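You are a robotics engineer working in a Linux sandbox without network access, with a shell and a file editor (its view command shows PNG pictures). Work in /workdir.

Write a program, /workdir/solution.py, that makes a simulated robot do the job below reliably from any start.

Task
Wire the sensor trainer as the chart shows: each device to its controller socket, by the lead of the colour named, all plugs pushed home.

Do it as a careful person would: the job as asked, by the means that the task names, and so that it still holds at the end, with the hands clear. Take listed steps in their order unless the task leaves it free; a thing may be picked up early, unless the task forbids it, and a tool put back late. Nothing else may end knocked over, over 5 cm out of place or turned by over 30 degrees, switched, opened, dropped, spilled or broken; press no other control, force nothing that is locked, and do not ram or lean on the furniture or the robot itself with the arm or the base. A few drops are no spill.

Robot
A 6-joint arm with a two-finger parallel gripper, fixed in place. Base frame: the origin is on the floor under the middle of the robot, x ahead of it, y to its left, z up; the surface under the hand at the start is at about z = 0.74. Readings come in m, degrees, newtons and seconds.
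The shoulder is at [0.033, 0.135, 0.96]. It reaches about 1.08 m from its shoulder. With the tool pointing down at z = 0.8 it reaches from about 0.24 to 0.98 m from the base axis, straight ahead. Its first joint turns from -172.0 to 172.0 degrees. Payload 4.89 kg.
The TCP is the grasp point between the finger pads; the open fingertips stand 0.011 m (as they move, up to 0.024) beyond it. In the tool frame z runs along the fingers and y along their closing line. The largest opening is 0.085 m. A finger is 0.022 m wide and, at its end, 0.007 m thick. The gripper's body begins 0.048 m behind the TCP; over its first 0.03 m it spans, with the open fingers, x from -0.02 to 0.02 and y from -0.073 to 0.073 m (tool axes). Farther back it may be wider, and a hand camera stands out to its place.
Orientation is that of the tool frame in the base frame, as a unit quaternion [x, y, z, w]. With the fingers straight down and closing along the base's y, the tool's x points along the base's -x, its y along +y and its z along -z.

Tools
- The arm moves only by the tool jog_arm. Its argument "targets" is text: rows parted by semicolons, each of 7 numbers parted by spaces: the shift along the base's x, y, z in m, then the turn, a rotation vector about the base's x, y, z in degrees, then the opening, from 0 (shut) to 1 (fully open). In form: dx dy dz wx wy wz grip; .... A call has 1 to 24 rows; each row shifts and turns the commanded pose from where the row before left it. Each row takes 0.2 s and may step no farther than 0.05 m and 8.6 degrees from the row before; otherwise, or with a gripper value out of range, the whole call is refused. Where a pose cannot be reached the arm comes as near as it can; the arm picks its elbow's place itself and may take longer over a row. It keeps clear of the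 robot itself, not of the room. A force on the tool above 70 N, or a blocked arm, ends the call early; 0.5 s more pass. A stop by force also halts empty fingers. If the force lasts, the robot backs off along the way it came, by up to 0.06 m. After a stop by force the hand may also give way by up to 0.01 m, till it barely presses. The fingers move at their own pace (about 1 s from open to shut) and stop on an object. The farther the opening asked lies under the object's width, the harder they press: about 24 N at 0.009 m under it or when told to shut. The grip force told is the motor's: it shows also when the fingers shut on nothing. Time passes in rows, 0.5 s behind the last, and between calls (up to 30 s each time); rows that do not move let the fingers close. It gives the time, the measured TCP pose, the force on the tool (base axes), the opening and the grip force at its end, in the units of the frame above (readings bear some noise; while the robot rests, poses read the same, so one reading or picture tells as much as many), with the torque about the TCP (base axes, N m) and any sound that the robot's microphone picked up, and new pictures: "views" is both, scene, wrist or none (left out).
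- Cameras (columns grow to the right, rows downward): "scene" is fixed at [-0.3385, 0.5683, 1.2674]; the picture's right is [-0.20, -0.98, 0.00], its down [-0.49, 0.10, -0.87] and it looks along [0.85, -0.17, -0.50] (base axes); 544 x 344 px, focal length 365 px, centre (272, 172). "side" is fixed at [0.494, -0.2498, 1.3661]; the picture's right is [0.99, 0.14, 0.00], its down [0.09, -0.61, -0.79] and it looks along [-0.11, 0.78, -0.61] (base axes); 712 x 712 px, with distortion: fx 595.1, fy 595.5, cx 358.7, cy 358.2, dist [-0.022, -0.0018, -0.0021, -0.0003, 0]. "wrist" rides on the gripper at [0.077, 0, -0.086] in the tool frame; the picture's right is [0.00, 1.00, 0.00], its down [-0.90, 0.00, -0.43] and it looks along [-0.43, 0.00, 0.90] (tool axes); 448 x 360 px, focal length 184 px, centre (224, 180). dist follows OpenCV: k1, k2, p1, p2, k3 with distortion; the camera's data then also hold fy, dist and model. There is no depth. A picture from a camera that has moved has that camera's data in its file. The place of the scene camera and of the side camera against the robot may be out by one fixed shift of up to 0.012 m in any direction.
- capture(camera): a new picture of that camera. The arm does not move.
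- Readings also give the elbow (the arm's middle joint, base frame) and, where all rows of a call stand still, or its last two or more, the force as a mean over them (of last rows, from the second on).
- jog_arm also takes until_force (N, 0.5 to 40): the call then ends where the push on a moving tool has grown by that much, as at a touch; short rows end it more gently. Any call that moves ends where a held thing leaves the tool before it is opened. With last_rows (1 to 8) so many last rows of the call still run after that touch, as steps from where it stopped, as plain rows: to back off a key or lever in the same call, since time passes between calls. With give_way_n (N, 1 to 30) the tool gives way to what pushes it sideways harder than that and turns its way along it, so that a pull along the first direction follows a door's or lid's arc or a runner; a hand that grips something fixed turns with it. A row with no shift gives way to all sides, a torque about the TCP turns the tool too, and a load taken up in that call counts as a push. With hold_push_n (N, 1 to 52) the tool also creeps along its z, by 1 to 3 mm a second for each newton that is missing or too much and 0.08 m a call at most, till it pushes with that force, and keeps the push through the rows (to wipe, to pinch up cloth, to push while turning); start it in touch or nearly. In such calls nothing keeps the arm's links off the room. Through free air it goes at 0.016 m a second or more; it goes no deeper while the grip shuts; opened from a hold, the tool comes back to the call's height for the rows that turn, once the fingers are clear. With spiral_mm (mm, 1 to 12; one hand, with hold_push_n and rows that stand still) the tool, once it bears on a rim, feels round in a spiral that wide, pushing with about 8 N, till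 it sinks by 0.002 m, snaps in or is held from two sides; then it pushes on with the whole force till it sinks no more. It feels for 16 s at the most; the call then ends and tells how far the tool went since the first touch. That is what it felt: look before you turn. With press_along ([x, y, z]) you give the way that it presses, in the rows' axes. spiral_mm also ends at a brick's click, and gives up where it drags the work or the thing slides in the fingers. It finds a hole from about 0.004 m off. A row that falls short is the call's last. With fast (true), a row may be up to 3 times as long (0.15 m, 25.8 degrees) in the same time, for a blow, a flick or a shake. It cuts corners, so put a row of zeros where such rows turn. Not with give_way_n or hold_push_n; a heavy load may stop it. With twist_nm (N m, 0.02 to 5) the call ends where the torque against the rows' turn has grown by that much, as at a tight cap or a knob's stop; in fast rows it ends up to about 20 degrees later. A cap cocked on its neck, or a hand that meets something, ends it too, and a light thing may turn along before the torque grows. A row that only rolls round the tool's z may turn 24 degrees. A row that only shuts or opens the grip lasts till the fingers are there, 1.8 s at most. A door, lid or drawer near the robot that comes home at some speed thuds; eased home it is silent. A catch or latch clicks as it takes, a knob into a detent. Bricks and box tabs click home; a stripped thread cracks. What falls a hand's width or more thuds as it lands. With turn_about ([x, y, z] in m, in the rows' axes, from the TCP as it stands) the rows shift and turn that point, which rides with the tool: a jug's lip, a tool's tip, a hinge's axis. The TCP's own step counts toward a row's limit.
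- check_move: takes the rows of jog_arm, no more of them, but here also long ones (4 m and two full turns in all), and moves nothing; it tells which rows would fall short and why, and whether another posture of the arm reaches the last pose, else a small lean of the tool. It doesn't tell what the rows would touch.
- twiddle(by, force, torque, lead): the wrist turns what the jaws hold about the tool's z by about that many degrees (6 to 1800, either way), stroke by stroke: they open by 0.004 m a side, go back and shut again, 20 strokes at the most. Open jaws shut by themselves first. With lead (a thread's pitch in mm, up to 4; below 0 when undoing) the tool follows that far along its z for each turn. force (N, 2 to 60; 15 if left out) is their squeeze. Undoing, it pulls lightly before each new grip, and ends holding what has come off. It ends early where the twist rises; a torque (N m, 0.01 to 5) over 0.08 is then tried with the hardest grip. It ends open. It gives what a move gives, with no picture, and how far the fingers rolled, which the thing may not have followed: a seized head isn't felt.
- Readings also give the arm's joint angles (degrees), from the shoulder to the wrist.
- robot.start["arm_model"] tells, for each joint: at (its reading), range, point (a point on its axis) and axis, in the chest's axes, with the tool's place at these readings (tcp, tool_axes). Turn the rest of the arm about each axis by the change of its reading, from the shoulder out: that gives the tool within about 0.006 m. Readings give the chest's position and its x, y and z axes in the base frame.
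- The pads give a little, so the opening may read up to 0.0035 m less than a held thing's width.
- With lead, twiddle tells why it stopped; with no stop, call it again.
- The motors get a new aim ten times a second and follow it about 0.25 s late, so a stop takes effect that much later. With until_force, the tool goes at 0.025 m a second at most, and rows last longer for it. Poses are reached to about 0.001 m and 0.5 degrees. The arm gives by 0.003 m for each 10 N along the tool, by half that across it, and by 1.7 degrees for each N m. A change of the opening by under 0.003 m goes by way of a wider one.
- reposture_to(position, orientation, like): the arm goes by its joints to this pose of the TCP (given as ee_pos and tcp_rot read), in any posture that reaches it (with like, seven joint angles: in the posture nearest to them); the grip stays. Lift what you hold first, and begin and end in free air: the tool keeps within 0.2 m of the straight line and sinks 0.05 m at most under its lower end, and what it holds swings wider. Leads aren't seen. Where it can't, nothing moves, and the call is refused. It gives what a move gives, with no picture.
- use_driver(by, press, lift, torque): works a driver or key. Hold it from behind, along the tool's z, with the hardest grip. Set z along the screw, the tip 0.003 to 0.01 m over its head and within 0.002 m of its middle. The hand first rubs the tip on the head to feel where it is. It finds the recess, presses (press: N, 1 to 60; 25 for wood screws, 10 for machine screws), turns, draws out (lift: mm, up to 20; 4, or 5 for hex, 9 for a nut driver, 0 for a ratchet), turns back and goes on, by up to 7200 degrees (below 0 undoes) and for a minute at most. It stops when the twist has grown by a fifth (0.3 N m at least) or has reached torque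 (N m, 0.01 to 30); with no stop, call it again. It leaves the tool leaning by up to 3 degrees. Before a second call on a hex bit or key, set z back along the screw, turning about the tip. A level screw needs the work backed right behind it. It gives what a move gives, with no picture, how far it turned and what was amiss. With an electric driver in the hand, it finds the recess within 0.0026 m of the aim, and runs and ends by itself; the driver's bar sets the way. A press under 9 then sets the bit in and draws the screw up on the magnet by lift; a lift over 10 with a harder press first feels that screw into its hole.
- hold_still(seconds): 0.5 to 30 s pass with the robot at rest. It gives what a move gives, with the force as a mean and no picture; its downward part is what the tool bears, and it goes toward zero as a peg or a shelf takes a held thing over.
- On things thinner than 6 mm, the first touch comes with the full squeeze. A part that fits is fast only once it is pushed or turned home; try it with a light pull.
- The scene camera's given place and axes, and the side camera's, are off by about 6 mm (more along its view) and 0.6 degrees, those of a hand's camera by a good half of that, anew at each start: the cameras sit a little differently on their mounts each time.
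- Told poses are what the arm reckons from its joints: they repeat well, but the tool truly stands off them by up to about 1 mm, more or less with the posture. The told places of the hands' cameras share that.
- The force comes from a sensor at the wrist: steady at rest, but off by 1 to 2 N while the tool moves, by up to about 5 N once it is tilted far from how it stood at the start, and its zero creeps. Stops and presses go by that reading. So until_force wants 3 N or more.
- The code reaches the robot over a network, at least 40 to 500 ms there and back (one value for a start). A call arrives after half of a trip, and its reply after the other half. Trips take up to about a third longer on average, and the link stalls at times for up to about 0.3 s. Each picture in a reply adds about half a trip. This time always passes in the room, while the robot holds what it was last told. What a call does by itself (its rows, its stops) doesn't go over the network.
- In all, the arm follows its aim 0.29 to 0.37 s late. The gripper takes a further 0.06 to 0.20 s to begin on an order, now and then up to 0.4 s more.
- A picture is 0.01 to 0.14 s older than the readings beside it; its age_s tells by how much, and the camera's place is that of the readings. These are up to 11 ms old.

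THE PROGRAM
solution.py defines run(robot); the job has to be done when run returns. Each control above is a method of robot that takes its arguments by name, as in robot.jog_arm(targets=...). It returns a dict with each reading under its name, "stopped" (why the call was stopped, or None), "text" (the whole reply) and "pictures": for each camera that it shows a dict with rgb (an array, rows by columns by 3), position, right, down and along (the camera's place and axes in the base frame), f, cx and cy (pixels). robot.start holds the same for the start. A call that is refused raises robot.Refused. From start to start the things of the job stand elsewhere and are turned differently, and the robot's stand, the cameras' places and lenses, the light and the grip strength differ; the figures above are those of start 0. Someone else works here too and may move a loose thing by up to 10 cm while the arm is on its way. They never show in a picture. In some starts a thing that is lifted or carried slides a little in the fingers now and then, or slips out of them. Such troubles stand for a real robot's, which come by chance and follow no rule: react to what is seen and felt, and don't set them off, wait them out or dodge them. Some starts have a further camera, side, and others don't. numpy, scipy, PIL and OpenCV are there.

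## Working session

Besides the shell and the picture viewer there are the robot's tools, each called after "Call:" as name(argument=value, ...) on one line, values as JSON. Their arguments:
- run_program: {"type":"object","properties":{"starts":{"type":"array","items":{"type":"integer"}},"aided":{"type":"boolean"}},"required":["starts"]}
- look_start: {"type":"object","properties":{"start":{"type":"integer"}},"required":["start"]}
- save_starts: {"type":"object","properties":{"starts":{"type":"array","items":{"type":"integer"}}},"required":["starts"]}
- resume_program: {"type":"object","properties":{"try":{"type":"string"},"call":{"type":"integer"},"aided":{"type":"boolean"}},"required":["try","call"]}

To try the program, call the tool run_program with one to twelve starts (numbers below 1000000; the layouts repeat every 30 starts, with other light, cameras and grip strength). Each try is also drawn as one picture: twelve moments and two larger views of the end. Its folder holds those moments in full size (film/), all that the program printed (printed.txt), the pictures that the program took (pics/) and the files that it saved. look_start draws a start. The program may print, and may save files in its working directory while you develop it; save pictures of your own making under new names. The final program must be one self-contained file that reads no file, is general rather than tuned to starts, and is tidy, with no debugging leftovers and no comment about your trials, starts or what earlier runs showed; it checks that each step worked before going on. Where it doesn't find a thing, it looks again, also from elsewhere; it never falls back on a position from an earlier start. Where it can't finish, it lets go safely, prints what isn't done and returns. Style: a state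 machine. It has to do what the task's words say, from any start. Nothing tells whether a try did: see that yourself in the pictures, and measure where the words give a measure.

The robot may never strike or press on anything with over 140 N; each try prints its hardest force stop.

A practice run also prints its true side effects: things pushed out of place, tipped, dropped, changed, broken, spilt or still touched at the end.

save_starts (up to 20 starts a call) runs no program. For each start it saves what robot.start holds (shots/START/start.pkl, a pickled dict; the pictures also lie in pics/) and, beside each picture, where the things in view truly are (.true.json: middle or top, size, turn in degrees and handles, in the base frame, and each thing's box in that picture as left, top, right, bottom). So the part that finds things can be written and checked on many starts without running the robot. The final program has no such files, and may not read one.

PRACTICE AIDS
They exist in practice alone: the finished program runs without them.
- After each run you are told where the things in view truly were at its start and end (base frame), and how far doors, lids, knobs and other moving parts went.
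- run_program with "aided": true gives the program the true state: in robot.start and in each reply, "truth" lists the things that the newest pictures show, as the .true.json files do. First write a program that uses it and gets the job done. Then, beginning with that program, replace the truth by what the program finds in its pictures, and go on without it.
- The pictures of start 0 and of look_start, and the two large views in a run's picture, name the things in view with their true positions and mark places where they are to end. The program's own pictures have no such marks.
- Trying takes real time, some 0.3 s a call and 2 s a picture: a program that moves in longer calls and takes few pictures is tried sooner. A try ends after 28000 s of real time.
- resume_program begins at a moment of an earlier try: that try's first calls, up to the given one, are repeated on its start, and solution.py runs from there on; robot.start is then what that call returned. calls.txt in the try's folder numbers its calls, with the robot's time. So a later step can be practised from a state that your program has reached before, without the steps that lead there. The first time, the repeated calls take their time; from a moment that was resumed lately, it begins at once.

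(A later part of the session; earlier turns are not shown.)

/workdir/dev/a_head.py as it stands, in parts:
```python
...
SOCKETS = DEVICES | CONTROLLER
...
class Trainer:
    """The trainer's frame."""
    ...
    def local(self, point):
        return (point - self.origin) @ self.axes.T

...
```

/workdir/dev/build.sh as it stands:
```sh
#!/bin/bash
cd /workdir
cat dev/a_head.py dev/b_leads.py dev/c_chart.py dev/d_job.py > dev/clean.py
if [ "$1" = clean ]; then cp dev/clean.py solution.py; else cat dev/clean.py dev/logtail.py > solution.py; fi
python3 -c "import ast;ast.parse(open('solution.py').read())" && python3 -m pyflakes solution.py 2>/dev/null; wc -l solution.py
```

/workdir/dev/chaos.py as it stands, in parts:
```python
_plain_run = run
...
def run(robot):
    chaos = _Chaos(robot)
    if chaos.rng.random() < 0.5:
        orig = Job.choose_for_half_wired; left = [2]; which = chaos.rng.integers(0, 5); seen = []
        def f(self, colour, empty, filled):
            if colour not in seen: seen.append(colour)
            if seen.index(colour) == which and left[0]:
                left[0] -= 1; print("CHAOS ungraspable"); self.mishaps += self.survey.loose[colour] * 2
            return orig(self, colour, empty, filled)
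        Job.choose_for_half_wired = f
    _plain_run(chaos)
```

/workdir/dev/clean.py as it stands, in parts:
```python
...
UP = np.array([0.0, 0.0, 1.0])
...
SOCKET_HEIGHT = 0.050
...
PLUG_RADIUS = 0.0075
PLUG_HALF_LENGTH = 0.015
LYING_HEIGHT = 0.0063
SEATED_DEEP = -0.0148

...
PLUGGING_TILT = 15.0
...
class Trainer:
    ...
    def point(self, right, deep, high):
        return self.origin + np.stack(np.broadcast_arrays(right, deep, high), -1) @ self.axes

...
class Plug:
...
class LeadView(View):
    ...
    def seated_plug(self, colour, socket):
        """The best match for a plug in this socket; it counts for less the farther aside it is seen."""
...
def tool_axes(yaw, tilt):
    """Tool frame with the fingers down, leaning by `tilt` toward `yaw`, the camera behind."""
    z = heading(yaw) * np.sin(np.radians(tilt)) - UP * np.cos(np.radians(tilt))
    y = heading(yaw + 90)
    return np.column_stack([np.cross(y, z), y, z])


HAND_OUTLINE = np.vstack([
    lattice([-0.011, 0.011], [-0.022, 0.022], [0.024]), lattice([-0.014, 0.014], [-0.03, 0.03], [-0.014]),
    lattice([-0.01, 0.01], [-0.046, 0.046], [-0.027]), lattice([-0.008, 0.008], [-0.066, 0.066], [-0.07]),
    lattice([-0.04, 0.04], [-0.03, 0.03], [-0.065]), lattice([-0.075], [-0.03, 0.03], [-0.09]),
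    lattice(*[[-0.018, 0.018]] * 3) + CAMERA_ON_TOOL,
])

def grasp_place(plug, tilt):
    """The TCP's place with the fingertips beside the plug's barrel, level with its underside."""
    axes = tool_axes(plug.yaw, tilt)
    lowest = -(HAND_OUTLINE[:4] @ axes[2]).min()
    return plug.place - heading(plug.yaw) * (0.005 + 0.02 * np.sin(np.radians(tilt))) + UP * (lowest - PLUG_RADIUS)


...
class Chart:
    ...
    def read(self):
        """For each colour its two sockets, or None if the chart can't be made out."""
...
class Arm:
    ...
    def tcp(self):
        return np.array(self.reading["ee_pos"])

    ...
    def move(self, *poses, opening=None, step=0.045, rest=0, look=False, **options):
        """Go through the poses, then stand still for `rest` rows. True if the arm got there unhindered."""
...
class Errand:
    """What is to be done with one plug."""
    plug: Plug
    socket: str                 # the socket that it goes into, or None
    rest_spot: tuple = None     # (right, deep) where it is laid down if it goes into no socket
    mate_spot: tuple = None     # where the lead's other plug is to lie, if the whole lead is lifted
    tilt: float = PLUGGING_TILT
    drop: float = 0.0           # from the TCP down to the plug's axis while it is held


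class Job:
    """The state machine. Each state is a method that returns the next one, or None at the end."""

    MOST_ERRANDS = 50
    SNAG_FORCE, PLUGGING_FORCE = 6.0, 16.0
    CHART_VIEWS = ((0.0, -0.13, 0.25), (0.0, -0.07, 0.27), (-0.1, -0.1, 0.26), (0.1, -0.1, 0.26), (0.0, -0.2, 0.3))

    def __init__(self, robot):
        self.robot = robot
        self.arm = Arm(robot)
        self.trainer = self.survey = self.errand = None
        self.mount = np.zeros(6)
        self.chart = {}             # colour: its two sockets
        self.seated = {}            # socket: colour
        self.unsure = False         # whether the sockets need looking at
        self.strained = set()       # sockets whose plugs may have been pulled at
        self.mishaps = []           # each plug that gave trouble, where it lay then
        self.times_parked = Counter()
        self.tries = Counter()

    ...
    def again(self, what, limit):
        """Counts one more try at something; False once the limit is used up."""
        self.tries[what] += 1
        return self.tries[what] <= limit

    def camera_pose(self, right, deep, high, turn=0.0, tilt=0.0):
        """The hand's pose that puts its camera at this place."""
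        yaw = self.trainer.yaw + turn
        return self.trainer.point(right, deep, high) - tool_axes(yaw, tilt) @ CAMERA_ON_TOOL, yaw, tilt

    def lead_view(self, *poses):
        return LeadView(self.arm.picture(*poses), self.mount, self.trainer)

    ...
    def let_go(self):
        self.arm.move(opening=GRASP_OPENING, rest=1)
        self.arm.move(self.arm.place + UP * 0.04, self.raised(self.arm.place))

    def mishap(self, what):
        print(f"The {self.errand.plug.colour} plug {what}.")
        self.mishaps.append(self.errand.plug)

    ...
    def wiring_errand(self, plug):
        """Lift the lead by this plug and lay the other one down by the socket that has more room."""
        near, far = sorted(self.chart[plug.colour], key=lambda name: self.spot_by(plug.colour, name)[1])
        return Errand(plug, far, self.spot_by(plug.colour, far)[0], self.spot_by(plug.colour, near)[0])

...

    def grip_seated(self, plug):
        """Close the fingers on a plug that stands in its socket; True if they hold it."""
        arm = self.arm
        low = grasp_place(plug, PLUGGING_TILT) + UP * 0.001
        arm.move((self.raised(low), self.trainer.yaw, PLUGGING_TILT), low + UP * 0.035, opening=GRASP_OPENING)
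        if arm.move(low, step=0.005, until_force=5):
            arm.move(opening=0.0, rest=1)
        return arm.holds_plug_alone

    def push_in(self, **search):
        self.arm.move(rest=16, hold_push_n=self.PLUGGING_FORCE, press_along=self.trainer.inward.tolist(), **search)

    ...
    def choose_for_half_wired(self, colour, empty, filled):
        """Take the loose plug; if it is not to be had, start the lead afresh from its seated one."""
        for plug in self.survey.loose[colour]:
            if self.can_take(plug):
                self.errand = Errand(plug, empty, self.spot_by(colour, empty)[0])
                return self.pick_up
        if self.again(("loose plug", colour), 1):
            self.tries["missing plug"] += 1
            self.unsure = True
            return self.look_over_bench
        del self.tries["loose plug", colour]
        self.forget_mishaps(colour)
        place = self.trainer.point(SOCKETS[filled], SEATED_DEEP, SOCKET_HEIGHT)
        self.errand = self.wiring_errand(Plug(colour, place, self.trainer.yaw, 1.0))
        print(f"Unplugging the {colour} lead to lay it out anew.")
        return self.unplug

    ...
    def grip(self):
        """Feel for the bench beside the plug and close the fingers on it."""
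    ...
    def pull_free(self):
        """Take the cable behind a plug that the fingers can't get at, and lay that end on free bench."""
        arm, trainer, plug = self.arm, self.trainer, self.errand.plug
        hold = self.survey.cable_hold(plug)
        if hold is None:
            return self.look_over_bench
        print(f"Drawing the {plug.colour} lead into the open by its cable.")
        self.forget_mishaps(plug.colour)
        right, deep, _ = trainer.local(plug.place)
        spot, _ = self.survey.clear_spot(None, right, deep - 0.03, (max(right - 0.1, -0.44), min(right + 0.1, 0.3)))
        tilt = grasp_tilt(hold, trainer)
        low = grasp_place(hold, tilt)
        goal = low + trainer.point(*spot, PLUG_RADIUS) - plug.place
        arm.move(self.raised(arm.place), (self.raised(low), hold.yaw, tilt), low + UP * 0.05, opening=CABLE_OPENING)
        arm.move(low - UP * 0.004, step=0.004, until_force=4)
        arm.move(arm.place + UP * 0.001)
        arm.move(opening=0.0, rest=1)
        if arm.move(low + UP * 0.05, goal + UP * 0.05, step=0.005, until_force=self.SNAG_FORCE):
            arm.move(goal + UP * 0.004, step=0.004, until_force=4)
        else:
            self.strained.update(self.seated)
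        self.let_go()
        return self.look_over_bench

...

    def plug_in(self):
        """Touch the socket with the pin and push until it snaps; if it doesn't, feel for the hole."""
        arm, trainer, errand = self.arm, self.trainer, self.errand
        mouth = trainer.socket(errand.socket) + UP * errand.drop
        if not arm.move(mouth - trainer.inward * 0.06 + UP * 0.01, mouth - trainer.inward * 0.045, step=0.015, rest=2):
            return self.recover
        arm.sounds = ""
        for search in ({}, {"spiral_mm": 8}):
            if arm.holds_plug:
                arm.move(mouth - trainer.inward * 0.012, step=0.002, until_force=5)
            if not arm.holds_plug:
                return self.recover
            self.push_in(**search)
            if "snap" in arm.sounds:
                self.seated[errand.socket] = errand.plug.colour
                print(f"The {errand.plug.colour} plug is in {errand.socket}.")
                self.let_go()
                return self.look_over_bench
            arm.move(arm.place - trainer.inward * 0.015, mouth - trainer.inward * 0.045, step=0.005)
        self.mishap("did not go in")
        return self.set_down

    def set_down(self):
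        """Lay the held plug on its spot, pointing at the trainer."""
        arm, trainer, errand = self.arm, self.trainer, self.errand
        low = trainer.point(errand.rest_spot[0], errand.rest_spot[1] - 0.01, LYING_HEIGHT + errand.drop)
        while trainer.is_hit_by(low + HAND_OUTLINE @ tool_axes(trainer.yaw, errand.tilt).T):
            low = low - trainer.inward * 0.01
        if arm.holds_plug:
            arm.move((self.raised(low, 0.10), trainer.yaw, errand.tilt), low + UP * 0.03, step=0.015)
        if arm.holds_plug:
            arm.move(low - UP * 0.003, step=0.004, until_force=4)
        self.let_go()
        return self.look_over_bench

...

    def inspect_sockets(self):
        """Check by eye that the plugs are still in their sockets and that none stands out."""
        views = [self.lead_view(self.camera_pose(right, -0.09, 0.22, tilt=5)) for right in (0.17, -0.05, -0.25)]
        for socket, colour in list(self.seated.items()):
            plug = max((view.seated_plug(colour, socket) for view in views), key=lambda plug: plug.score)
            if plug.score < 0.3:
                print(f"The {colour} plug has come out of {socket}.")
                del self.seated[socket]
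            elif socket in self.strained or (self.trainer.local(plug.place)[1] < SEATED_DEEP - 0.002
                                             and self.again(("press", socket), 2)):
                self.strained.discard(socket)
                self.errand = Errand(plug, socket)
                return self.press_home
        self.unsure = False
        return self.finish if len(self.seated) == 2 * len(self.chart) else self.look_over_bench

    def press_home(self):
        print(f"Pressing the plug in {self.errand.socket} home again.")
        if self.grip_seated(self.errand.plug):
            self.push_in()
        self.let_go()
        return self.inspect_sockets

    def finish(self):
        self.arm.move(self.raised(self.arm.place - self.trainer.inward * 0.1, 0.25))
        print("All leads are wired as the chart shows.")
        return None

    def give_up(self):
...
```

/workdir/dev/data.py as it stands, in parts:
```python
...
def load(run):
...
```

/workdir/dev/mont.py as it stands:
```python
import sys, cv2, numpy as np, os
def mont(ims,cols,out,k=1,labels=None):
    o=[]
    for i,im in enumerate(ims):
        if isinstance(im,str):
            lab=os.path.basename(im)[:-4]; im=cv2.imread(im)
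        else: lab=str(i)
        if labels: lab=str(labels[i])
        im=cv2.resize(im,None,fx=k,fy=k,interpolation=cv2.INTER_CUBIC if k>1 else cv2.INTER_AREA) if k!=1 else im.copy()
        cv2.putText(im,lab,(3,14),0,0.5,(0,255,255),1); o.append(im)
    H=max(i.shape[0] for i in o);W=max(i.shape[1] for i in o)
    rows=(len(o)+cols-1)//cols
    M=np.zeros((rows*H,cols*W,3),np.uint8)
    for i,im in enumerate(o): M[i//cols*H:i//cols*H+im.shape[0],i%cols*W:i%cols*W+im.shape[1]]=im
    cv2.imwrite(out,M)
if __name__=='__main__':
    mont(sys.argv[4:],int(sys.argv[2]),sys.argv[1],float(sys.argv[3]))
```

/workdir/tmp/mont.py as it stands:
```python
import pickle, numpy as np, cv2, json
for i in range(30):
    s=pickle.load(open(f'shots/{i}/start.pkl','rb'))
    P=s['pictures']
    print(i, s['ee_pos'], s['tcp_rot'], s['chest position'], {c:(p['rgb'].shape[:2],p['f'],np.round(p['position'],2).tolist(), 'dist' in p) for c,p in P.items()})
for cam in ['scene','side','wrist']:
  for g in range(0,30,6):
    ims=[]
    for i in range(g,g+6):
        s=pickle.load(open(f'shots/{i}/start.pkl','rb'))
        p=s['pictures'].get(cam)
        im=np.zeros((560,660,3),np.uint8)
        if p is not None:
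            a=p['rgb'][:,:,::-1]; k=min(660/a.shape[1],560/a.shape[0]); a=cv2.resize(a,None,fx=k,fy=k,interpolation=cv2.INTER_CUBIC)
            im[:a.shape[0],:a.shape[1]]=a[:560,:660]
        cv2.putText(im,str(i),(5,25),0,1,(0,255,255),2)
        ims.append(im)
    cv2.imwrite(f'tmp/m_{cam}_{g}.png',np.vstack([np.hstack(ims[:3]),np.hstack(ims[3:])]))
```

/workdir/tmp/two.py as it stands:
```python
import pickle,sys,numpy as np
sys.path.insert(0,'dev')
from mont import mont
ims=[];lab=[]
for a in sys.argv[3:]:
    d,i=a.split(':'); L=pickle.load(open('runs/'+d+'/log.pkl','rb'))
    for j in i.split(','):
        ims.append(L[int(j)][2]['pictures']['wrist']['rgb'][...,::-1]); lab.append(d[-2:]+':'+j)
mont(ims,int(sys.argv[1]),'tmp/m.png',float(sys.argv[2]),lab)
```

```bash
cd /workdir; cat > tmp/pitch.py <<'E'
import re,glob,sys,collections
rows=[]
for d in sorted(sum([glob.glob(f'runs/{r}_start*') for r in sys.argv[1:]],[])):
    L=[l for l in open(d+'/trace.txt') if l.startswith('   #')]
    for i,l in enumerate(L):
        if ' plug_in ' in l and re.search(r' hps? ',l):
            m=re.search(r'\((\S+) (\S+) (\S+)\) F',L[i-1]); tcp=[float(x) for x in m.groups()]
            P=[tuple(map(int,x)) for x in re.findall(r'\((-?\d+) (-?\d+) (-?\d+) y(-?\d+) t(-?\d+)\)',L[i-1])]
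            if not P: continue
            p=min(P,key=lambda p:abs(p[0]-tcp[0])+abs(p[1]-tcp[1])+abs(p[2]-tcp[2]))
            rows.append((p[4],'snap' in l,' hps ' in l,d[5:],l.split()[0],p,tcp))
c=collections.Counter((r[0],r[1],r[2]) for r in rows)
for t in sorted({r[0] for r in rows}): print(t,'straight ok/fail',c[t,True,False],c[t,False,False],' spiral ok/fail',c[t,True,True],c[t,False,True])
for r in rows:
    if abs(r[0]-90)>4 and '015_start36' not in r[3] or (not r[1] and '015_start36' not in r[3]): print(r)
E
python3 tmp/pitch.py 012 013 014 015; python3 tmp/two.py 2 1.6 015_start36:252,255,382,384
```

```text
Traceback (most recent call last):
  File "/workdir/tmp/pitch.py", line 4, in <module>
    L=[l for l in open(d+'/trace.txt') if l.startswith('   #')]
                  ~~~~^^^^^^^^^^^^^^^^
FileNotFoundError: [Errno 2] No such file or directory: 'runs/013_start32/trace.txt'
```

View /workdir/tmp/m.png

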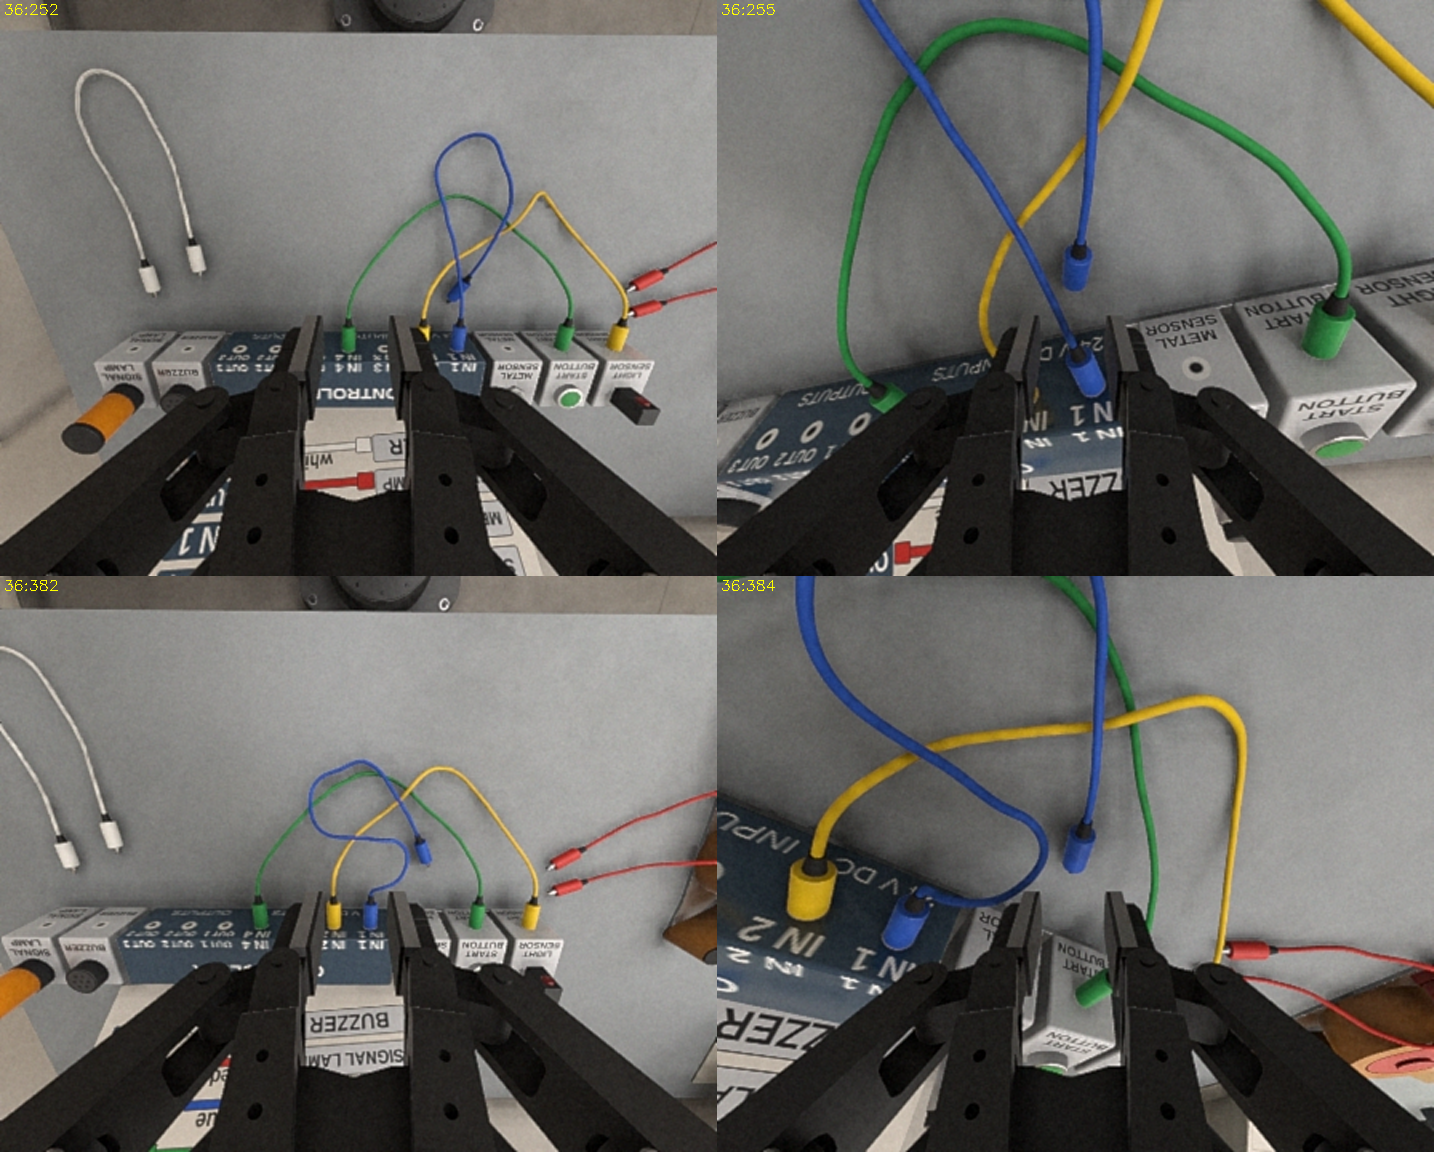

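```bash
cd /workdir; python3 tmp/pitch.py 012 014 015 | cut -c1-150
```

```text
72 straight ok/fail 0 1  spiral ok/fail 0 0
73 straight ok/fail 0 0  spiral ok/fail 0 1
77 straight ok/fail 0 2  spiral ok/fail 0 1
79 straight ok/fail 0 7  spiral ok/fail 0 4
80 straight ok/fail 0 4  spiral ok/fail 0 6
81 straight ok/fail 0 4  spiral ok/fail 0 4
82 straight ok/fail 0 0  spiral ok/fail 0 2
86 straight ok/fail 2 0  spiral ok/fail 0 0
87 straight ok/fail 3 0  spiral ok/fail 3 0
88 straight ok/fail 10 6  spiral ok/fail 7 0
89 straight ok/fail 47 11  spiral ok/fail 25 0
90 straight ok/fail 163 50  spiral ok/fail 30 0
91 straight ok/fail 29 12  spiral ok/fail 11 0
92 straight ok/fail 6 3  spiral ok/fail 5 0
93 straight ok/fail 0 1  spiral ok/fail 1 0
94 straight ok/fail 1 1  spiral ok/fail 1 0
95 straight ok/fail 1 0  spiral ok/fail 0 1
99 straight ok/fail 0 1  spiral ok/fail 0 0
100 straight ok/fail 0 0  spiral ok/fail 1 0
(90, False, False, '012_start32', '#38', (127, -22, 49, 0, 90), [126.6, -29.0, 69.2])
(90, False, False, '012_start32', '#111', (43, -24, 49, 179, 90), [43.0, -29.1, 69.0])
(90, False, False, '012_start32', '#133', (-125, -20, 49, -1, 90), [-125.6, -29.2, 69.8])
(91, False, False, '012_start32', '#170', (-247, -23, 49, 0, 91), [-247.5, -31.5, 70.4])
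(90, False, False, '012_start32', '#188', (1, -20, 49, -1, 90), [0.3, -30.3, 69.1])
(89, False, False, '012_start32', '#210', (-83, -20, 49, 0, 89), [-83.2, -30.8, 70.0])
(90, False, False, '012_start32', '#228', (-309, -19, 49, 179, 90), [-309.7, -28.7, 69.6])
(90, False, False, '012_start34', '#74', (126, -24, 49, 0, 90), [126.3, -28.3, 69.4])
(89, False, False, '012_start34', '#96', (247, -24, 49, 0, 89), [248.0, -31.8, 69.4])
(89, False, False, '012_start34', '#201', (-85, -21, 49, 0, 89), [-84.4, -27.0, 74.4])
(90, False, False, '012_start37', '#23', (-126, -19, 49, 0, 90), [-126.2, -29.5, 69.0])
(90, False, False, '012_start37', '#41', (-186, -20, 49, 0, 90), [-185.9, -28.6, 68.7])
(90, False, False, '012_start37', '#79', (126, -21, 49, 0, 90), [126.2, -28.5, 69.1])
(88, False, False, '012_start37', '#119', (248, -20, 50, -1, 88), [247.9, -30.4, 70.5])
(90, False, False, '012_start37', '#137', (42, -21, 49, 0, 90), [42.2, -29.9, 68.8])
(91, False, False, '012_start37', '#159', (-248, -22, 48, 0, 91), [-247.6, -32.2, 71.0])
(90, False, False, '012_start37', '#177', (0, -20, 49, 0, 90), [0.2, -29.2, 68.9])
(90, False, False, '012_start37', '#199', (-84, -21, 49, 0, 90), [-83.3, -29.9, 69.3])
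(90, False, False, '012_start37', '#217', (-311, -20, 49, 0, 90), [-309.7, -28.5, 68.7])
(91, False, False, '012_start38', '#60', (-126, -22, 50, 0, 91), [-125.3, -30.3, 69.3])
(90, False, False, '012_start38', '#78', (-186, -23, 50, 0, 90), [-185.1, -30.9, 69.3])
(90, False, False, '012_start38', '#100', (187, -23, 50, 0, 90), [187.1, -30.7, 68.6])
(90, False, False, '012_start38', '#118', (127, -23, 50, 0, 90), [127.3, -29.6, 69.3])
(88, False, False, '012_start38', '#140', (249, -20, 51, 0, 88), [249.0, -30.5, 70.0])
(90, False, False, '012_start38', '#158', (42, -25, 51, -179, 90), [43.0, -31.0, 69.7])
(90, False, False, '012_start38', '#180', (-249, -26, 50, 0, 90), [-247.9, -34.5, 69.8])
(90, False, False, '012_start38', '#198', (0, -21, 50, 0, 90), [0.9, -29.6, 69.2])
(88, False, False, '012_start38', '#220', (-83, -23, 51, 0, 88), [-82.9, -30.7, 69.8])
(90, False, False, '012_start38', '#238', (-309, -24, 50, 0, 90), [-308.7, -31.6, 69.2])
(91, False, False, '012_start40', '#59', (-127, -22, 49, 0, 91), [-127.5, -29.9, 69.3])
(91, False, False, '012_start40', '#96', (185, -24, 49, 0, 91), [185.0, -28.2, 68.5])
(91, False, False, '012_start40', '#133', (247, -24, 49, 1, 91), [247.0, -28.0, 68.6])
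(91, False, False, '012_start40', '#170', (-249, -25, 49, 0, 91), [-249.7, -32.9, 69.4])
(93, False, False, '012_start40', '#207', (-85, -22, 48, 0, 93), [-85.4, -26.2, 68.6])
(91, False, False, '012_start41', '#42', (-126, -24, 50, 0, 91), [-125.2, -31.9, 70.7])
(90, False, False, '012_start41', '#79', (187, -21, 50, 0, 90), [187.1, -26.4, 69.1])
(90, False, False, '012_start41', '#135', (-310, -21, 50, 0, 90), [-309.3, -31.1, 69.4])
(90, False, False, '012_start41', '#174', (-248, -21, 50, -1, 90), [-247.4, -28.9, 69.8])
(89, False, False, '012_start42', '#60', (-309, -22, 50, 0, 89), [-309.4, -29.4, 69.5])
(90, False, False, '012_start42', '#79', (-84, -25, 50, 0, 90), [-84.4, -34.1, 69.4])
(88, False, False, '012_start42', '#135', (-246, -22, 51, 0, 88), [-246.9, -28.2, 69.5])
(90, False, False, '012_start42', '#153', (1, -21, 50, 179, 90), [0.5, -29.6, 69.8])
(90, False, False, '012_start42', '#175', (187, -23, 50, 0, 90), [185.9, -28.6, 69.5])
(89, False, False, '012_start42', '#213', (249, -23, 51, 0, 89), [248.3, -27.4, 69.8])
(90, False, False, '012_start42', '#231', (43, -23, 50, 0, 90), [42.7, -30.2, 69.8])
(90, False, False, '012_start44', '#59', (-126, -25, 50, 0, 90), [-126.0, -34.5, 69.2])
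(90, False, False, '012_start44', '#77', (-185, -26, 50, 0, 90), [-185.4, -33.9, 69.8])
(92, False, False, '012_start44', '#115', (126, -23, 49, 0, 92), [126.4, -29.7, 69.6])
(91, False, False, '012_start44', '#137', (249, -25, 50, 0, 91), [248.4, -32.6, 70.6])
(90, False, False, '012_start44', '#155', (43, -25, 50, -179, 90), [42.5, -32.7, 69.8])
(94, False, False, '012_start44', '#192', (1, -23, 49, 1, 94), [0.6, -30.8, 69.2])
(90, False, False, '012_start44', '#214', (-84, -24, 50, 0, 90), [-83.6, -32.3, 70.9])
(90, False, False, '012_start44', '#232', (-309, -26, 50, -179, 90), [-309.5, -34.4, 69.8])
(90, False, False, '012_start45', '#60', (-127, -25, 48, 0, 90), [-127.1, -33.7, 68.9])
(89, False, False, '012_start45', '#78', (-187, -25, 48, 1, 89), [-186.2, -35.1, 68.8])
(90, False, False, '012_start45', '#100', (185, -24, 45, 1, 90), [185.7, -31.4, 68.3])
(91, False, False, '012_start45', '#137', (247, -24, 48, 0, 91), [247.2, -30.7, 69.2])
(88, False, False, '012_start45', '#174', (-249, -21, 49, 0, 88), [-248.8, -27.4, 70.8])
(90, False, False, '012_start45', '#212', (-85, -22, 48, 0, 90), [-84.9, -29.2, 69.1])
(91, False, False, '012_start46', '#93', (185, -20, 49, 0, 91), [185.6, -27.4, 69.2])
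(90, False, False, '012_start46', '#145', (41, -20, 49, -178, 90), [41.2, -29.7, 69.6])
(89, False, False, '012_start46', '#167', (-250, -21, 49, 0, 89), [-248.8, -30.8, 70.3])
(90, False, False, '012_start46', '#185', (-1, -21, 49, 0, 90), [-1.0, -29.0, 69.6])
(90, False, False, '012_start46', '#207', (-85, -21, 49, 0, 90), [-84.8, -30.6, 70.0])
(90, False, False, '012_start47', '#75', (-84, -20, 50, 179, 90), [-83.5, -29.8, 70.3])
(91, False, False, '012_start47', '#97', (-248, -23, 48, -1, 91), [-248.0, -32.8, 71.4])
(95, False, True, '012_start47', '#100', (-247, -21, 48, -2, 95), [-247.4, -31.3, 70.8])
(89, False, False, '012_start47', '#122', (-248, -21, 50, -1, 89), [-247.7, -31.3, 70.8])
(90, False, False, '012_start47', '#140', (0, -21, 50, 179, 90), [0.5, -31.2, 70.2])
(89, False, False, '012_start47', '#180', (-125, -20, 50, 0, 89), [-125.4, -29.0, 70.4])
(90, False, False, '012_start47', '#199', (-185, -20, 50, 0, 90), [-185.3, -29.0, 70.5])
(90, False, False, '012_start47', '#236', (127, -23, 50, 0, 90), [126.5, -27.9, 70.8])
(92, False, False, '012_start47', '#259', (248, -20, 49, 0, 92), [248.5, -28.8, 71.3])
(90, False, False, '012_start47', '#277', (43, -21, 50, 0, 90), [42.6, -29.4, 70.5])
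(92, False, False, '012_start49', '#41', (-126, -23, 49, 0, 92), [-125.7, -32.1, 69.6])
(89, False, False, '012_start49', '#59', (-186, -21, 50, 0, 89), [-185.7, -30.3, 69.6])
(90, False, False, '012_start49', '#81', (187, -19, 50, 0, 90), [186.5, -27.1, 69.4])
(90, False, False, '012_start49', '#99', (127, -19, 50, 0, 90), [126.3, -28.4, 69.5])
(89, False, False, '012_start49', '#139', (-248, -22, 51, 0, 89), [-247.9, -32.0, 69.4])
(90, False, False, '012_start49', '#157', (0, -21, 50, 0, 90), [0.3, -29.2, 69.2])
(90, False, False, '012_start49', '#194', (-84, -20, 50, 179, 90), [-83.8, -29.4, 69.3])
(88, False, False, '012_start49', '#216', (249, -19, 51, 0, 88), [248.2, -27.5, 69.1])
(90, False, False, '012_start49', '#235', (43, -20, 50, 0, 90), [42.7, -29.2, 69.0])
(95, True, False, '014_start31', '#165', (186, -21, 47, 1, 95), [186.6, -30.7, 68.3])
(99, False, False, '014_start33', '#198', (-85, -24, 51, 176, 99), [-84.8, -37.6, 69.4])
(100, True, True, '014_start33', '#201', (-84, -24, 52, 176, 100), [-83.6, -37.7, 70.0])
(90, False, False, '014_start39', '#56', (-126, -25, 46, 0, 90), [-126.7, -33.3, 68.8])
(90, False, False, '015_start37', '#206', (-85, -24, 46, 0, 90), [-84.6, -33.6, 69.2])
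(72, False, False, '015_start38', '#294', (247, -22, 54, -28, 72), [247.2, -30.2, 68.3])
(73, False, True, '015_start38', '#297', (247, -22, 52, -28, 73), [246.9, -30.0, 67.2])
(81, False, False, '015_start38', '#319', (249, -24, 53, -3, 81), [249.3, -32.5, 69.6])
(81, False, True, '015_start38', '#322', (249, -23, 53, -4, 81), [249.4, -31.8, 69.7])
```

```bash
cd /workdir; awk '/errand blue/{f=1} /errand (red|white|green|yellow)/{f=0} f' runs/015_start34/trace.txt | grep -vE "seated|look_over|inspect|pick_up|grip " | cut -c1-75,120-230 | sed 's/in row.*aske//' | tail -32; python3 - <<'E'
import pickle,numpy as np,glob,sys
exec(open('/workdir/dev/a_head.py').read())
for d in sorted(glob.glob('/workdir/runs/01[25]_start*')):
    if '015_start36' in d: continue
    L=pickle.load(open(d+'/log.pkl','rb')); p,_,_=pickle.load(open(d+'/cal.pkl','rb')); tr=Trainer(*p)
    last={}
    for i,(n,k,r) in enumerate(L):
        for x in r.get('truth',[]):
            if x['name'].endswith('plug'):
                l=tr.local(np.array(x['centre']))
                if abs(l[2]-0.05)<0.005 and l[1]>-0.0185:
                    s=min(SOCKETS,key=lambda s:abs(SOCKETS[s]-l[0])); last.setdefault(s,[]).append((i,l[1]*1000))
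    base=np.median([v[-1][1] for v in last.values()])
    print(d[-11:],[(s,round(v[-1][1]-base,1)) for s,v in last.items() if v[-1][1]-base<-1.05])
E
```

```text
   #39 recover t=108 (-40.6 -104.4 352.2) F(0.7 1.2 -0.9) w28.1    (-56 -13
   #40 recover t=109 (-41.0 -104.7 352.8) F(1.4 0.7 -0.1) w28.1    (-56 -13
Lifting the white lead to BUZZER.
   errand blue [-0.012 -0.087] -36 score 0.91 METAL SENSOR rest [-0.185 -0.
   #120 lift_lead t=318 (-85.1 -103.8 250.6) F(1.3 0.6 -0.5) w14.0    (-81 
   #121 lift_lead t=321 (-55.3 -128.3 529.5) F(1.7 1.1 -2.0) w14.0    (-59 
   #122 lay_mate t=324 (-126.0 -60.1 529.6) F(2.2 0.9 -1.5) w14.0    (-112 
   #123 lay_mate t=330 (-143.6 -141.8 233.3) F(1.2 0.7 -0.8) w14.0    (-122
   #124 lay_mate t=332 (-185.7 -100.6 119.3) F(1.7 0.1 -0.8) w14.0    (-122
   #125 plug_in t=334 (-185.7 -45.9 69.1) F(1.1 0.3 -0.2) w14.0    (-121 -1
   #126 plug_in t=337 (-186.0 -29.2 68.7) F(0.7 2.6 -2.9) w14.0 u in row 11s was ask  (-120 -103 6 y-76 t90) (-186 -21 49 y0 t91)
   #127 plug_in t=341 (-185.8 -23.4 69.2) F(0.5 -13.0 1.7) w14.0 hp  snap (
The blue plug is in METAL SENSOR.
   #128 plug_in t=343 (-185.7 -23.4 69.2) F(0.6 -0.6 -0.6) w27.7    (-119 -
   #129 plug_in t=344 (-185.7 -18.5 160.1) F(1.2 1.0 -0.9) w27.7    (-119 -
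   errand blue [-0.118 -0.1  ] -78 score 0.92 IN 1 rest [-0.126 -0.1  ] mat
   #139 carry t=370 (-125.7 -79.6 109.9) F(1.4 0.8 -1.1) w14.0 u   (-126 -7
CHAOS drop at [0.6971, -0.0437, 0.8157]
   #140 plug_in t=374 (-126.1 -53.1 74.9) F(0.7 0.2 -0.2) w0.0  : CHAOS dro)
   #141 recover t=376 (-126.1 -53.1 74.9) F(0.7 0.1 -0.1) w0.0    (-135 -37
The blue plug slipped out of the fingers.
   #142 recover t=377 (-126.1 -53.1 74.9) F(0.6 0.1 -0.1) w28.1    (-135 -3
   #143 recover t=378 (-126.2 -52.5 160.0) F(0.4 0.7 -1.3) w28.1    (-135 -
   errand blue [-0.134 -0.036] -39 score 0.89 IN 1 rest [-0.126 -0.1  ] mat
   #156 carry t=408 (-125.4 -79.4 109.8) F(-0.0 0.5 -1.2) w13.7 u   (-125 -
   #157 plug_in t=410 (-126.4 -44.2 76.3) F(0.4 0.2 -0.7) w13.7    (-126 -3
   #158 plug_in t=412 (-126.1 -29.3 75.6) F(-0.1 3.0 -1.7) w13.3 u in row 1as was ask  (-126 -21 49 y0 t91) (-186 -17 48 y2 t94)
   #159 plug_in t=416 (-125.8 -23.1 75.9) F(0.3 -12.8 0.8) w13.0 hp  snap (
The blue plug is in IN 1.
   #160 plug_in t=418 (-125.8 -23.1 76.1) F(0.1 0.0 -1.3) w28.4    (-126 -1
   #161 plug_in t=419 (-125.5 -18.9 160.3) F(0.8 -0.2 -1.5) w28.4    (-126 
Lifting the green lead to START BUTTON.
012_start32 [('BUZZER', np.float64(-1.2)), ('SIGNAL LAMP', np.float64(-1.2))]
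012_start34 []
012_start37 []
012_start38 [('METAL SENSOR', np.float64(-1.1)), ('LIGHT SENSOR', np.float64(-1.4))]
012_start40 []
012_start41 []
012_start42 []
012_start44 [('START BUTTON', np.float64(-2.1)), ('LIGHT SENSOR', np.float64(-1.2))]
012_start45 []
012_start46 [('LIGHT SENSOR', np.float64(-1.5))]
012_start47 [('BUZZER', np.float64(-1.2))]
012_start49 [('LIGHT SENSOR', np.float64(-2.1))]
015_start30 [('START BUTTON', np.float64(-1.4))]
015_start32 []
015_start34 [('METAL SENSOR', np.float64(-2.0))]
015_start37 [('LIGHT SENSOR', np.float64(-1.6))]
015_start38 [('IN 1', np.float64(-2.2))]
015_start40 [('METAL SENSOR', np.float64(-1.2))]
015_start41 [('BUZZER', np.float64(-1.6))]
015_start42 []
015_start50 []
015_start57 []
015_start59 []
```

```bash
cd /workdir; cat > tmp/creep.py <<'E'
import pickle,numpy as np,glob,sys
exec(open('/workdir/dev/a_head.py').read())
for d in sorted(sum([glob.glob(f'/workdir/runs/{r}_start*') for r in sys.argv[1:]],[])):
    L=pickle.load(open(d+'/log.pkl','rb')); p,_,_=pickle.load(open(d+'/cal.pkl','rb')); tr=Trainer(*p)
    last={}
    for i,(n,k,r) in enumerate(L):
        for x in r.get('truth',[]):
            if x['name'].endswith('plug'):
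                l=tr.local(np.array(x['centre']))
                if abs(l[2]-0.05)<0.005 and l[1]>-0.0195:
                    s=min(SOCKETS,key=lambda s:abs(SOCKETS[s]-l[0])); last.setdefault(s,[]).append((i,l[1]*1000,r.get('state')))
    out=[]
    for s,v in last.items():
        best=max(x[1] for x in v)
        if best-v[-1][1]>0.9:
            j=max(j for j,x in enumerate(v) if best-x[1]<0.9); out.append((s,round(float(best-v[-1][1]),1),v[j+1][0],v[j+1][2]))
    print(d[-11:],out)
E
python3 tmp/creep.py 012 015; sed -n '/#150 /,/#157 /p' runs/015_start34/trace.txt | cut -c1-220
```

```text
012_start32 [('START BUTTON', 1.0, 185, 'carry')]
012_start34 []
012_start37 []
012_start38 [('LIGHT SENSOR', 1.0, 242, 'plug_in')]
012_start40 [('SIGNAL LAMP', 1.0, 137, 'plug_in')]
012_start41 []
012_start42 [('SIGNAL LAMP', 1.0, 230, 'plug_in')]
012_start44 []
012_start45 []
012_start46 []
012_start47 []
012_start49 [('SIGNAL LAMP', 1.0, 220, 'plug_in')]
015_start30 []
015_start32 []
015_start34 [('METAL SENSOR', 2.0, 152, 'grip')]
015_start36 []
015_start37 []
015_start38 []
015_start40 []
015_start41 []
015_start42 []
015_start50 []
015_start57 [('BUZZER', 1.0, 136, 'grip')]
015_start59 [('START BUTTON', 1.0, 218, 'plug_in')]
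   #150 pick_up t=396 (-140.8 -44.1 81.2) F(-0.0 0.9 -1.5) w28.1 v   
   #151 grip t=397 (-138.8 -43.6 56.0) F(-0.0 0.2 -1.5) w28.1    (-135 -37 6 y-39 t90) (-186 -15 49 y0 t90)
   #152 grip t=399 (-139.4 -43.4 35.4) F(0.5 -2.0 2.3) w27.7 u   (-134 -37 6 y-39 t90) (-186 -16 47 y2 t94)
   #153 grip t=400 (-139.6 -44.3 32.2) F(0.1 -1.5 1.2) w28.1 u in row 5: the force on the tool changed by as much as was aske  (-134 -37 6 y-39 t90) (-186 -16 46 y4 t99)
   #154 grip t=401 (-139.4 -43.7 33.0) F(-0.5 -1.2 0.4) w28.1    (-134 -37 6 y-39 t90) (-186 -16 46 y4 t98)
   #155 grip t=403 (-139.3 -43.5 32.7) F(-0.2 -0.1 -0.8) w13.7    (-134 -37 7 y-39 t90) (-186 -17 47 y3 t95)
   #156 carry t=408 (-125.4 -79.4 109.8) F(-0.0 0.5 -1.2) w13.7 u   (-125 -71 84 y-2 t90) (-186 -17 48 y2 t94)
   #157 plug_in t=410 (-126.4 -44.2 76.3) F(0.4 0.2 -0.7) w13.7    (-126 -36 50 y-1 t90) (-186 -17 48 y2 t94)
```

```bash
cd /workdir; python3 - <<'E'
p='dev/d_job.py'; s=open(p).read()
def rep(a,b):
    global s
    assert s.count(a)==1,(s.count(a),a)
    s=s.replace(a,b)
rep('''        self.strained = set()       # sockets whose plugs may have been pulled at
''','''        self.to_press = set()       # sockets whose plugs get a last push, in case later work has shifted them
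''')
rep('''            arm.move(goal + UP * 0.004, step=0.004, until_force=4)
        else:
            self.strained.update(self.seated)
''','''            arm.move(goal + UP * 0.004, step=0.004, until_force=4)
        self.unsure = bool(self.seated)
''')
rep('''            self.strained.update(self.seated)
''','')
old=s[s.index('    def plug_in(self):'):s.index('    def set_down(self):')]
rep(old,'''    def plug_in(self):
        """Push the pin into the socket. If it doesn't snap, feel for the hole, then raise the plug's nose."""
        arm, trainer, errand = self.arm, self.trainer, self.errand
        for lean in self.LEANS:
            tilt = errand.tilt + lean
            if tilt > self.MOST_PLUGGING_TILT:
                break
            touch = trainer.socket(errand.socket) - tool_axes(trainer.yaw, tilt) @ errand.pin_on_tool(lean)
            if not arm.move((touch - trainer.inward * 0.03 + UP * 0.01, trainer.yaw, tilt),
                            touch - trainer.inward * 0.014, step=0.015, rest=2):
                return self.recover
            for search in ({}, {"spiral_mm": 8}):
                arm.sounds = ""
                if arm.holds_plug:
                    arm.move(touch + trainer.inward * 0.019, step=0.002, until_force=5)
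                if not arm.holds_plug:
                    return self.recover
                self.push_in(**search)
                if "snap" in arm.sounds:
                    self.seated[errand.socket] = errand.plug.colour
                    self.to_press.add(errand.socket)
                    print(f"The {errand.plug.colour} plug is in {errand.socket}.")
                    self.let_go()
                    return self.look_over_bench
                arm.move(arm.place - trainer.inward * 0.015, touch - trainer.inward * 0.014, step=0.005)
        self.mishap("did not go in")
        return self.set_down

''')
rep('''    drop: float = 0.0           # from the TCP down to the plug's axis while it is held
''','''    drop: float = 0.0           # from the TCP down to the plug's axis while it is held

    def pin_on_tool(self, lean):
        """The pin's tip in the tool frame, if the plug was gripped with its nose down by `lean`."""
        return np.array([grip_setback(self.tilt) + PIN_REACH, 0.0, -self.drop - 0.00013 * lean]) @ tool_axes(0, self.tilt)
''')
rep('''    SNAG_FORCE, PLUGGING_FORCE = 6.0, 16.0
''','''    SNAG_FORCE, PLUGGING_FORCE = 6.0, 16.0
    LEANS, MOST_PLUGGING_TILT = (0.0, 10.0, 19.0), 40.0
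''')
old=s[s.index('    def inspect_sockets(self):'):s.index('    def finish(self):')]
rep(old,'''    def inspect_sockets(self):
        """Check by eye that the plugs are still in their sockets and that none stands out."""
        views = [self.lead_view(self.camera_pose(right, -0.09, 0.22, tilt=5)) for right in (0.17, -0.05, -0.25)]
        for socket, colour in list(self.seated.items()):
            plug = max((view.seated_plug(colour, socket) for view in views), key=lambda plug: plug.score)
            if plug.score < 0.3:
                print(f"The {colour} plug has come out of {socket}.")
                del self.seated[socket]
            elif self.trainer.local(plug.place)[1] < SEATED_DEEP - 0.0025 and self.again(("press", socket), 2):
                self.to_press.add(socket)
        self.to_press &= set(self.seated)
        self.unsure = False
        if len(self.seated) < 2 * len(self.chart):
            return self.look_over_bench
        return self.press_home if self.to_press else self.finish

    def press_home(self):
        """Go along the row and push the plugs once more."""
        socket = min(self.to_press, key=SOCKETS.get)
        self.to_press.remove(socket)
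        if self.grip_seated(socket):
            self.push_in()
        else:
            print(f"The plug in {socket} could not be gripped for a last push.")
        self.let_go()
        return self.press_home if self.to_press else self.inspect_sockets

''')
rep('''    def grip_seated(self, plug):
        """Close the fingers on a plug that stands in its socket; True if they hold it."""
        arm = self.arm
        low = grasp_place(plug, PLUGGING_TILT) + UP * 0.001
''','''    def plug_in_socket(self, socket):
        place = self.trainer.point(SOCKETS[socket], SEATED_DEEP, SOCKET_HEIGHT)
        return Plug(self.seated[socket], place, self.trainer.yaw, 1.0)

    def grip_seated(self, plug):
        """Close the fingers on a plug that stands in its socket; True if they hold it."""
        arm = self.arm
        low = grasp_place(plug, PLUGGING_TILT) + UP * 0.001
''')
rep('self.grip_seated(socket)','self.grip_seated(self.plug_in_socket(socket))')
rep('''        place = self.trainer.point(SOCKETS[filled], SEATED_DEEP, SOCKET_HEIGHT)
        self.errand = self.wiring_errand(Plug(colour, place, self.trainer.yaw, 1.0))
''','''        self.errand = self.wiring_errand(self.plug_in_socket(filled))
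''')
rep('''        return np.array([grip_setback(self.tilt) + PIN_REACH, 0.0, -self.drop - 0.00013 * lean]) @ tool_axes(0, self.tilt)
''','''        ahead, down = grip_setback(self.tilt) + PIN_REACH, self.drop + 0.00013 * lean
        return np.array([ahead, 0.0, -down]) @ tool_axes(0.0, self.tilt)
''')
s=s.replace('plug_in_socket','plug_at')
open(p,'w').write(s)
p='dev/b_leads.py'; s=open(p).read()
rep('''def grasp_place(plug, tilt):''','''def grip_setback(tilt):
    """How far the TCP stands behind the middle of a held plug."""
    return 0.005 + 0.02 * np.sin(np.radians(tilt))


def grasp_place(plug, tilt):''')
rep('(0.005 + 0.02 * np.sin(np.radians(tilt))) + UP','grip_setback(tilt) + UP')
open(p,'w').write(s)
p='dev/a_head.py'; s=open(p).read()
rep('PLUG_HALF_LENGTH = 0.015\n','PLUG_HALF_LENGTH = 0.015\nPIN_REACH = 0.0215\n')
open(p,'w').write(s)
# chaos: also grip some plugs nose-down by leaning the hand less after gripping is not possible; fake it by pitching the grasp
s=open('dev/chaos.py').read()
if 'CHAOS pitched' not in s:
    s=s.replace('''    _plain_run(chaos)''','''    grip = Job.grip; count_ = [0]
    def g(self):
        e = self.errand
        if e.socket and e.tilt == PLUGGING_TILT and count_[0] < 2 and chaos.rng.random() < 0.2:
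            count_[0] += 1; extra = chaos.rng.uniform(7, 22); print("CHAOS pitched", round(extra))
            self.arm.move((self.arm.place, e.plug.yaw, e.tilt + extra)); e.tilt += extra
            nxt = grip(self); e.tilt -= extra; e.drop += 0.003 * extra / 20
            return nxt
        return grip(self)
    Job.grip = g
    _plain_run(chaos)''')
    open('dev/chaos.py','w').write(s)
E
dev/build.sh; cat dev/chaos.py >> solution.py; awk 'length>120' dev/clean.py; python3 - <<'E'
exec(open('/workdir/dev/clean.py').read())
# a plug gripped level at tilt 15+x, then carried at tilt 15, is nose-down by x: where is its pin in the tool frame?
for x in (0,10,19):
    real=Errand(None,None,tilt=15+x,drop=-(HAND_OUTLINE[:4]@tool_axes(0,15+x)[2]).min()-0.0063+0.0012)
    told=Errand(None,None,tilt=15,drop=real.drop+0.003*x/20)
    nominal=Errand(None,None,tilt=15,drop=0.0195)
    print(x,(tool_axes(0,15+x)@real.pin_on_tool(0)*1000).round(1),(tool_axes(0,15+x)@told.pin_on_tool(x)*1000).round(1),(tool_axes(0,15+x)@nominal.pin_on_tool(x)*1000).round(1))
E
```

```text
1360 solution.py
0 [ 31.7   0.  -20.9] [ 31.7   0.  -20.9] [ 31.7   0.  -19.5]
10 [ 35.    0.  -21.3] [ 35.4   0.  -18.2] [ 34.8   0.  -15. ]
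19 [ 37.7   0.  -20.9] [ 38.5   0.  -14.5] [ 37.1   0.  -10.5]
```

```bash
cd /workdir; python3 - <<'E'
s=open('dev/chaos.py').read()
s=s.replace("nxt = grip(self); e.tilt -= extra; e.drop += 0.003 * extra / 20","nxt = grip(self); pin = e.pin_on_tool(0); e.tilt -= extra; e.drop = -(tool_axes(0, e.tilt) @ pin)[2] - 0.00013 * extra")
open('dev/chaos.py','w').write(s)
E
cat > dev/resume.py <<'E'


_plain_run2 = run


def run(robot):
    import pickle
    name, call = RESUME
    L = pickle.load(open(f"/workdir/runs/{name}/log.pkl", "rb")); p, mount, notes = pickle.load(open(f"/workdir/runs/{name}/cal.pkl", "rb"))
    robot.start.setdefault("arm_model", L[0][2]["arm_model"])
    def begin(self):
        self.trainer, self.mount = Trainer(*p), mount
        self.chart = {"yellow": ("LIGHT SENSOR", "IN 2"), "green": ("START BUTTON", "IN 4"), "blue": ("METAL SENSOR", "IN 1"), "red": ("SIGNAL LAMP", "OUT 1"), "white": ("BUZZER", "OUT 3")}
        self.seated = dict(next(s for i, s in notes if i >= call)); self.to_press = set(self.seated)
        return self.look_over_bench
    Job.find_trainer = begin
    _plain_run2(robot)
E
dev/build.sh; cat dev/resume.py >> solution.py; echo 'RESUME = ("015_start36", 250)' >> solution.py; sed -n 248,256p runs/015_start36/calls.txt | cut -c1-100; grep -E "^   #25[0-3] " runs/015_start36/trace.txt | cut -c1-60
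```

```text
1360 solution.py
248 626.5 s jog_arm
249 629.6 s jog_arm
250 633.9 s jog_arm
251 639.4 s jog_arm
252 641.9 s jog_arm
253 644.2 s jog_arm
254 646.9 s jog_arm
255 650.8 s jog_arm
256 653.0 s jog_arm
   #250 plug_in t=654 (-126.7 -19.1 159.5) F(-1.0 -1.0 -0.3)
   #251 look_over_bench t=656 (-279.7 -121.1 252.7) F(0.2 -0
   #252 look_over_bench t=658 (-9.1 -120.8 252.7) F(-0.6 -0.
   #253 look_over_bench t=661 (259.4 -120.7 252.9) F(-0.9 -0
```

```bash
cd /workdir; sed -n 256,260p runs/015_start36/calls.txt | cut -c1-100; head -3 runs/015_start36/calls.txt
```

```text
256 653.0 s jog_arm
257 654.3 s jog_arm
258 656.2 s jog_arm
259 658.5 s jog_arm
260 660.7 s jog_arm
1 0.9 s jog_arm
2 3.1 s jog_arm
3 5.4 s jog_arm
```

Call:
resume_program(try="015_start36", call=257, aided=true)

```text
start 36: the program ran to its end; ended at 1459 s after 316 calls; force stops 0; side effects: none; picture: runs/016_start36/film.png
truly, at the start (base frame, m): yellow lead middle [0.502, -0.063, 0.743]; yellow plug middle [0.618, -0.104, 0.747], turned -125.0 degrees; yellow plug middle [0.578, -0.159, 0.747], turned -124.0 degrees; green lead middle [0.495, 0.062, 0.744]; green plug middle [0.572, 0.158, 0.747], turned -54.0 degrees; green plug middle [0.611, 0.103, 0.747], turned -54.0 degrees; blue lead middle [0.542, -0.24, 0.743]; blue plug middle [0.664, -0.224, 0.747], turned -98.0 degrees; blue plug middle [0.654, -0.291, 0.747], turned -98.0 degrees; red lead middle [0.451, -0.007, 0.745]; red plug middle [0.572, 0.018, 0.748], turned -93.0 degrees; red plug middle [0.567, -0.048, 0.747], turned -97.0 degrees; white lead middle [0.452, -0.268, 0.744]; white plug middle [0.574, -0.261, 0.747], turned -104.0 degrees; white plug middle [0.56, -0.328, 0.747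], turned -103.0 degrees
truly, at the end (base frame, m): yellow lead middle [0.587, 0.031, 0.773]; yellow plug middle [0.685, 0.14, 0.79], turned -90.0 degrees; yellow plug middle [0.685, -0.086, 0.79], turned 90.0 degrees; green lead middle [0.587, -0.048, 0.765]; green plug middle [0.685, 0.078, 0.789], turned -90.0 degrees; green plug middle [0.685, -0.17, 0.79], turned -90.0 degrees; blue lead middle [0.635, 0.043, 0.783]; blue plug middle [0.685, -0.044, 0.79], turned -90.0 degrees; blue plug middle [0.685, 0.016, 0.79], turned 89.0 degrees; red lead middle [0.579, -0.313, 0.766]; red plug middle [0.685, -0.212, 0.79], turned -90.0 degrees; red plug middle [0.685, -0.418, 0.79], turned -90.0 degrees; white lead middle [0.586, -0.32, 0.762]; white plug middle [0.685, -0.356, 0.79], turned -90.0 degrees; white plug middle [0.685, -0.296, 0.79], turned -90.0 degrees; red tape gun middle [0.589, 0.394, 0.769], turned 10.0 degrees
real 1165 s; All leads are wired as the chart shows.
```

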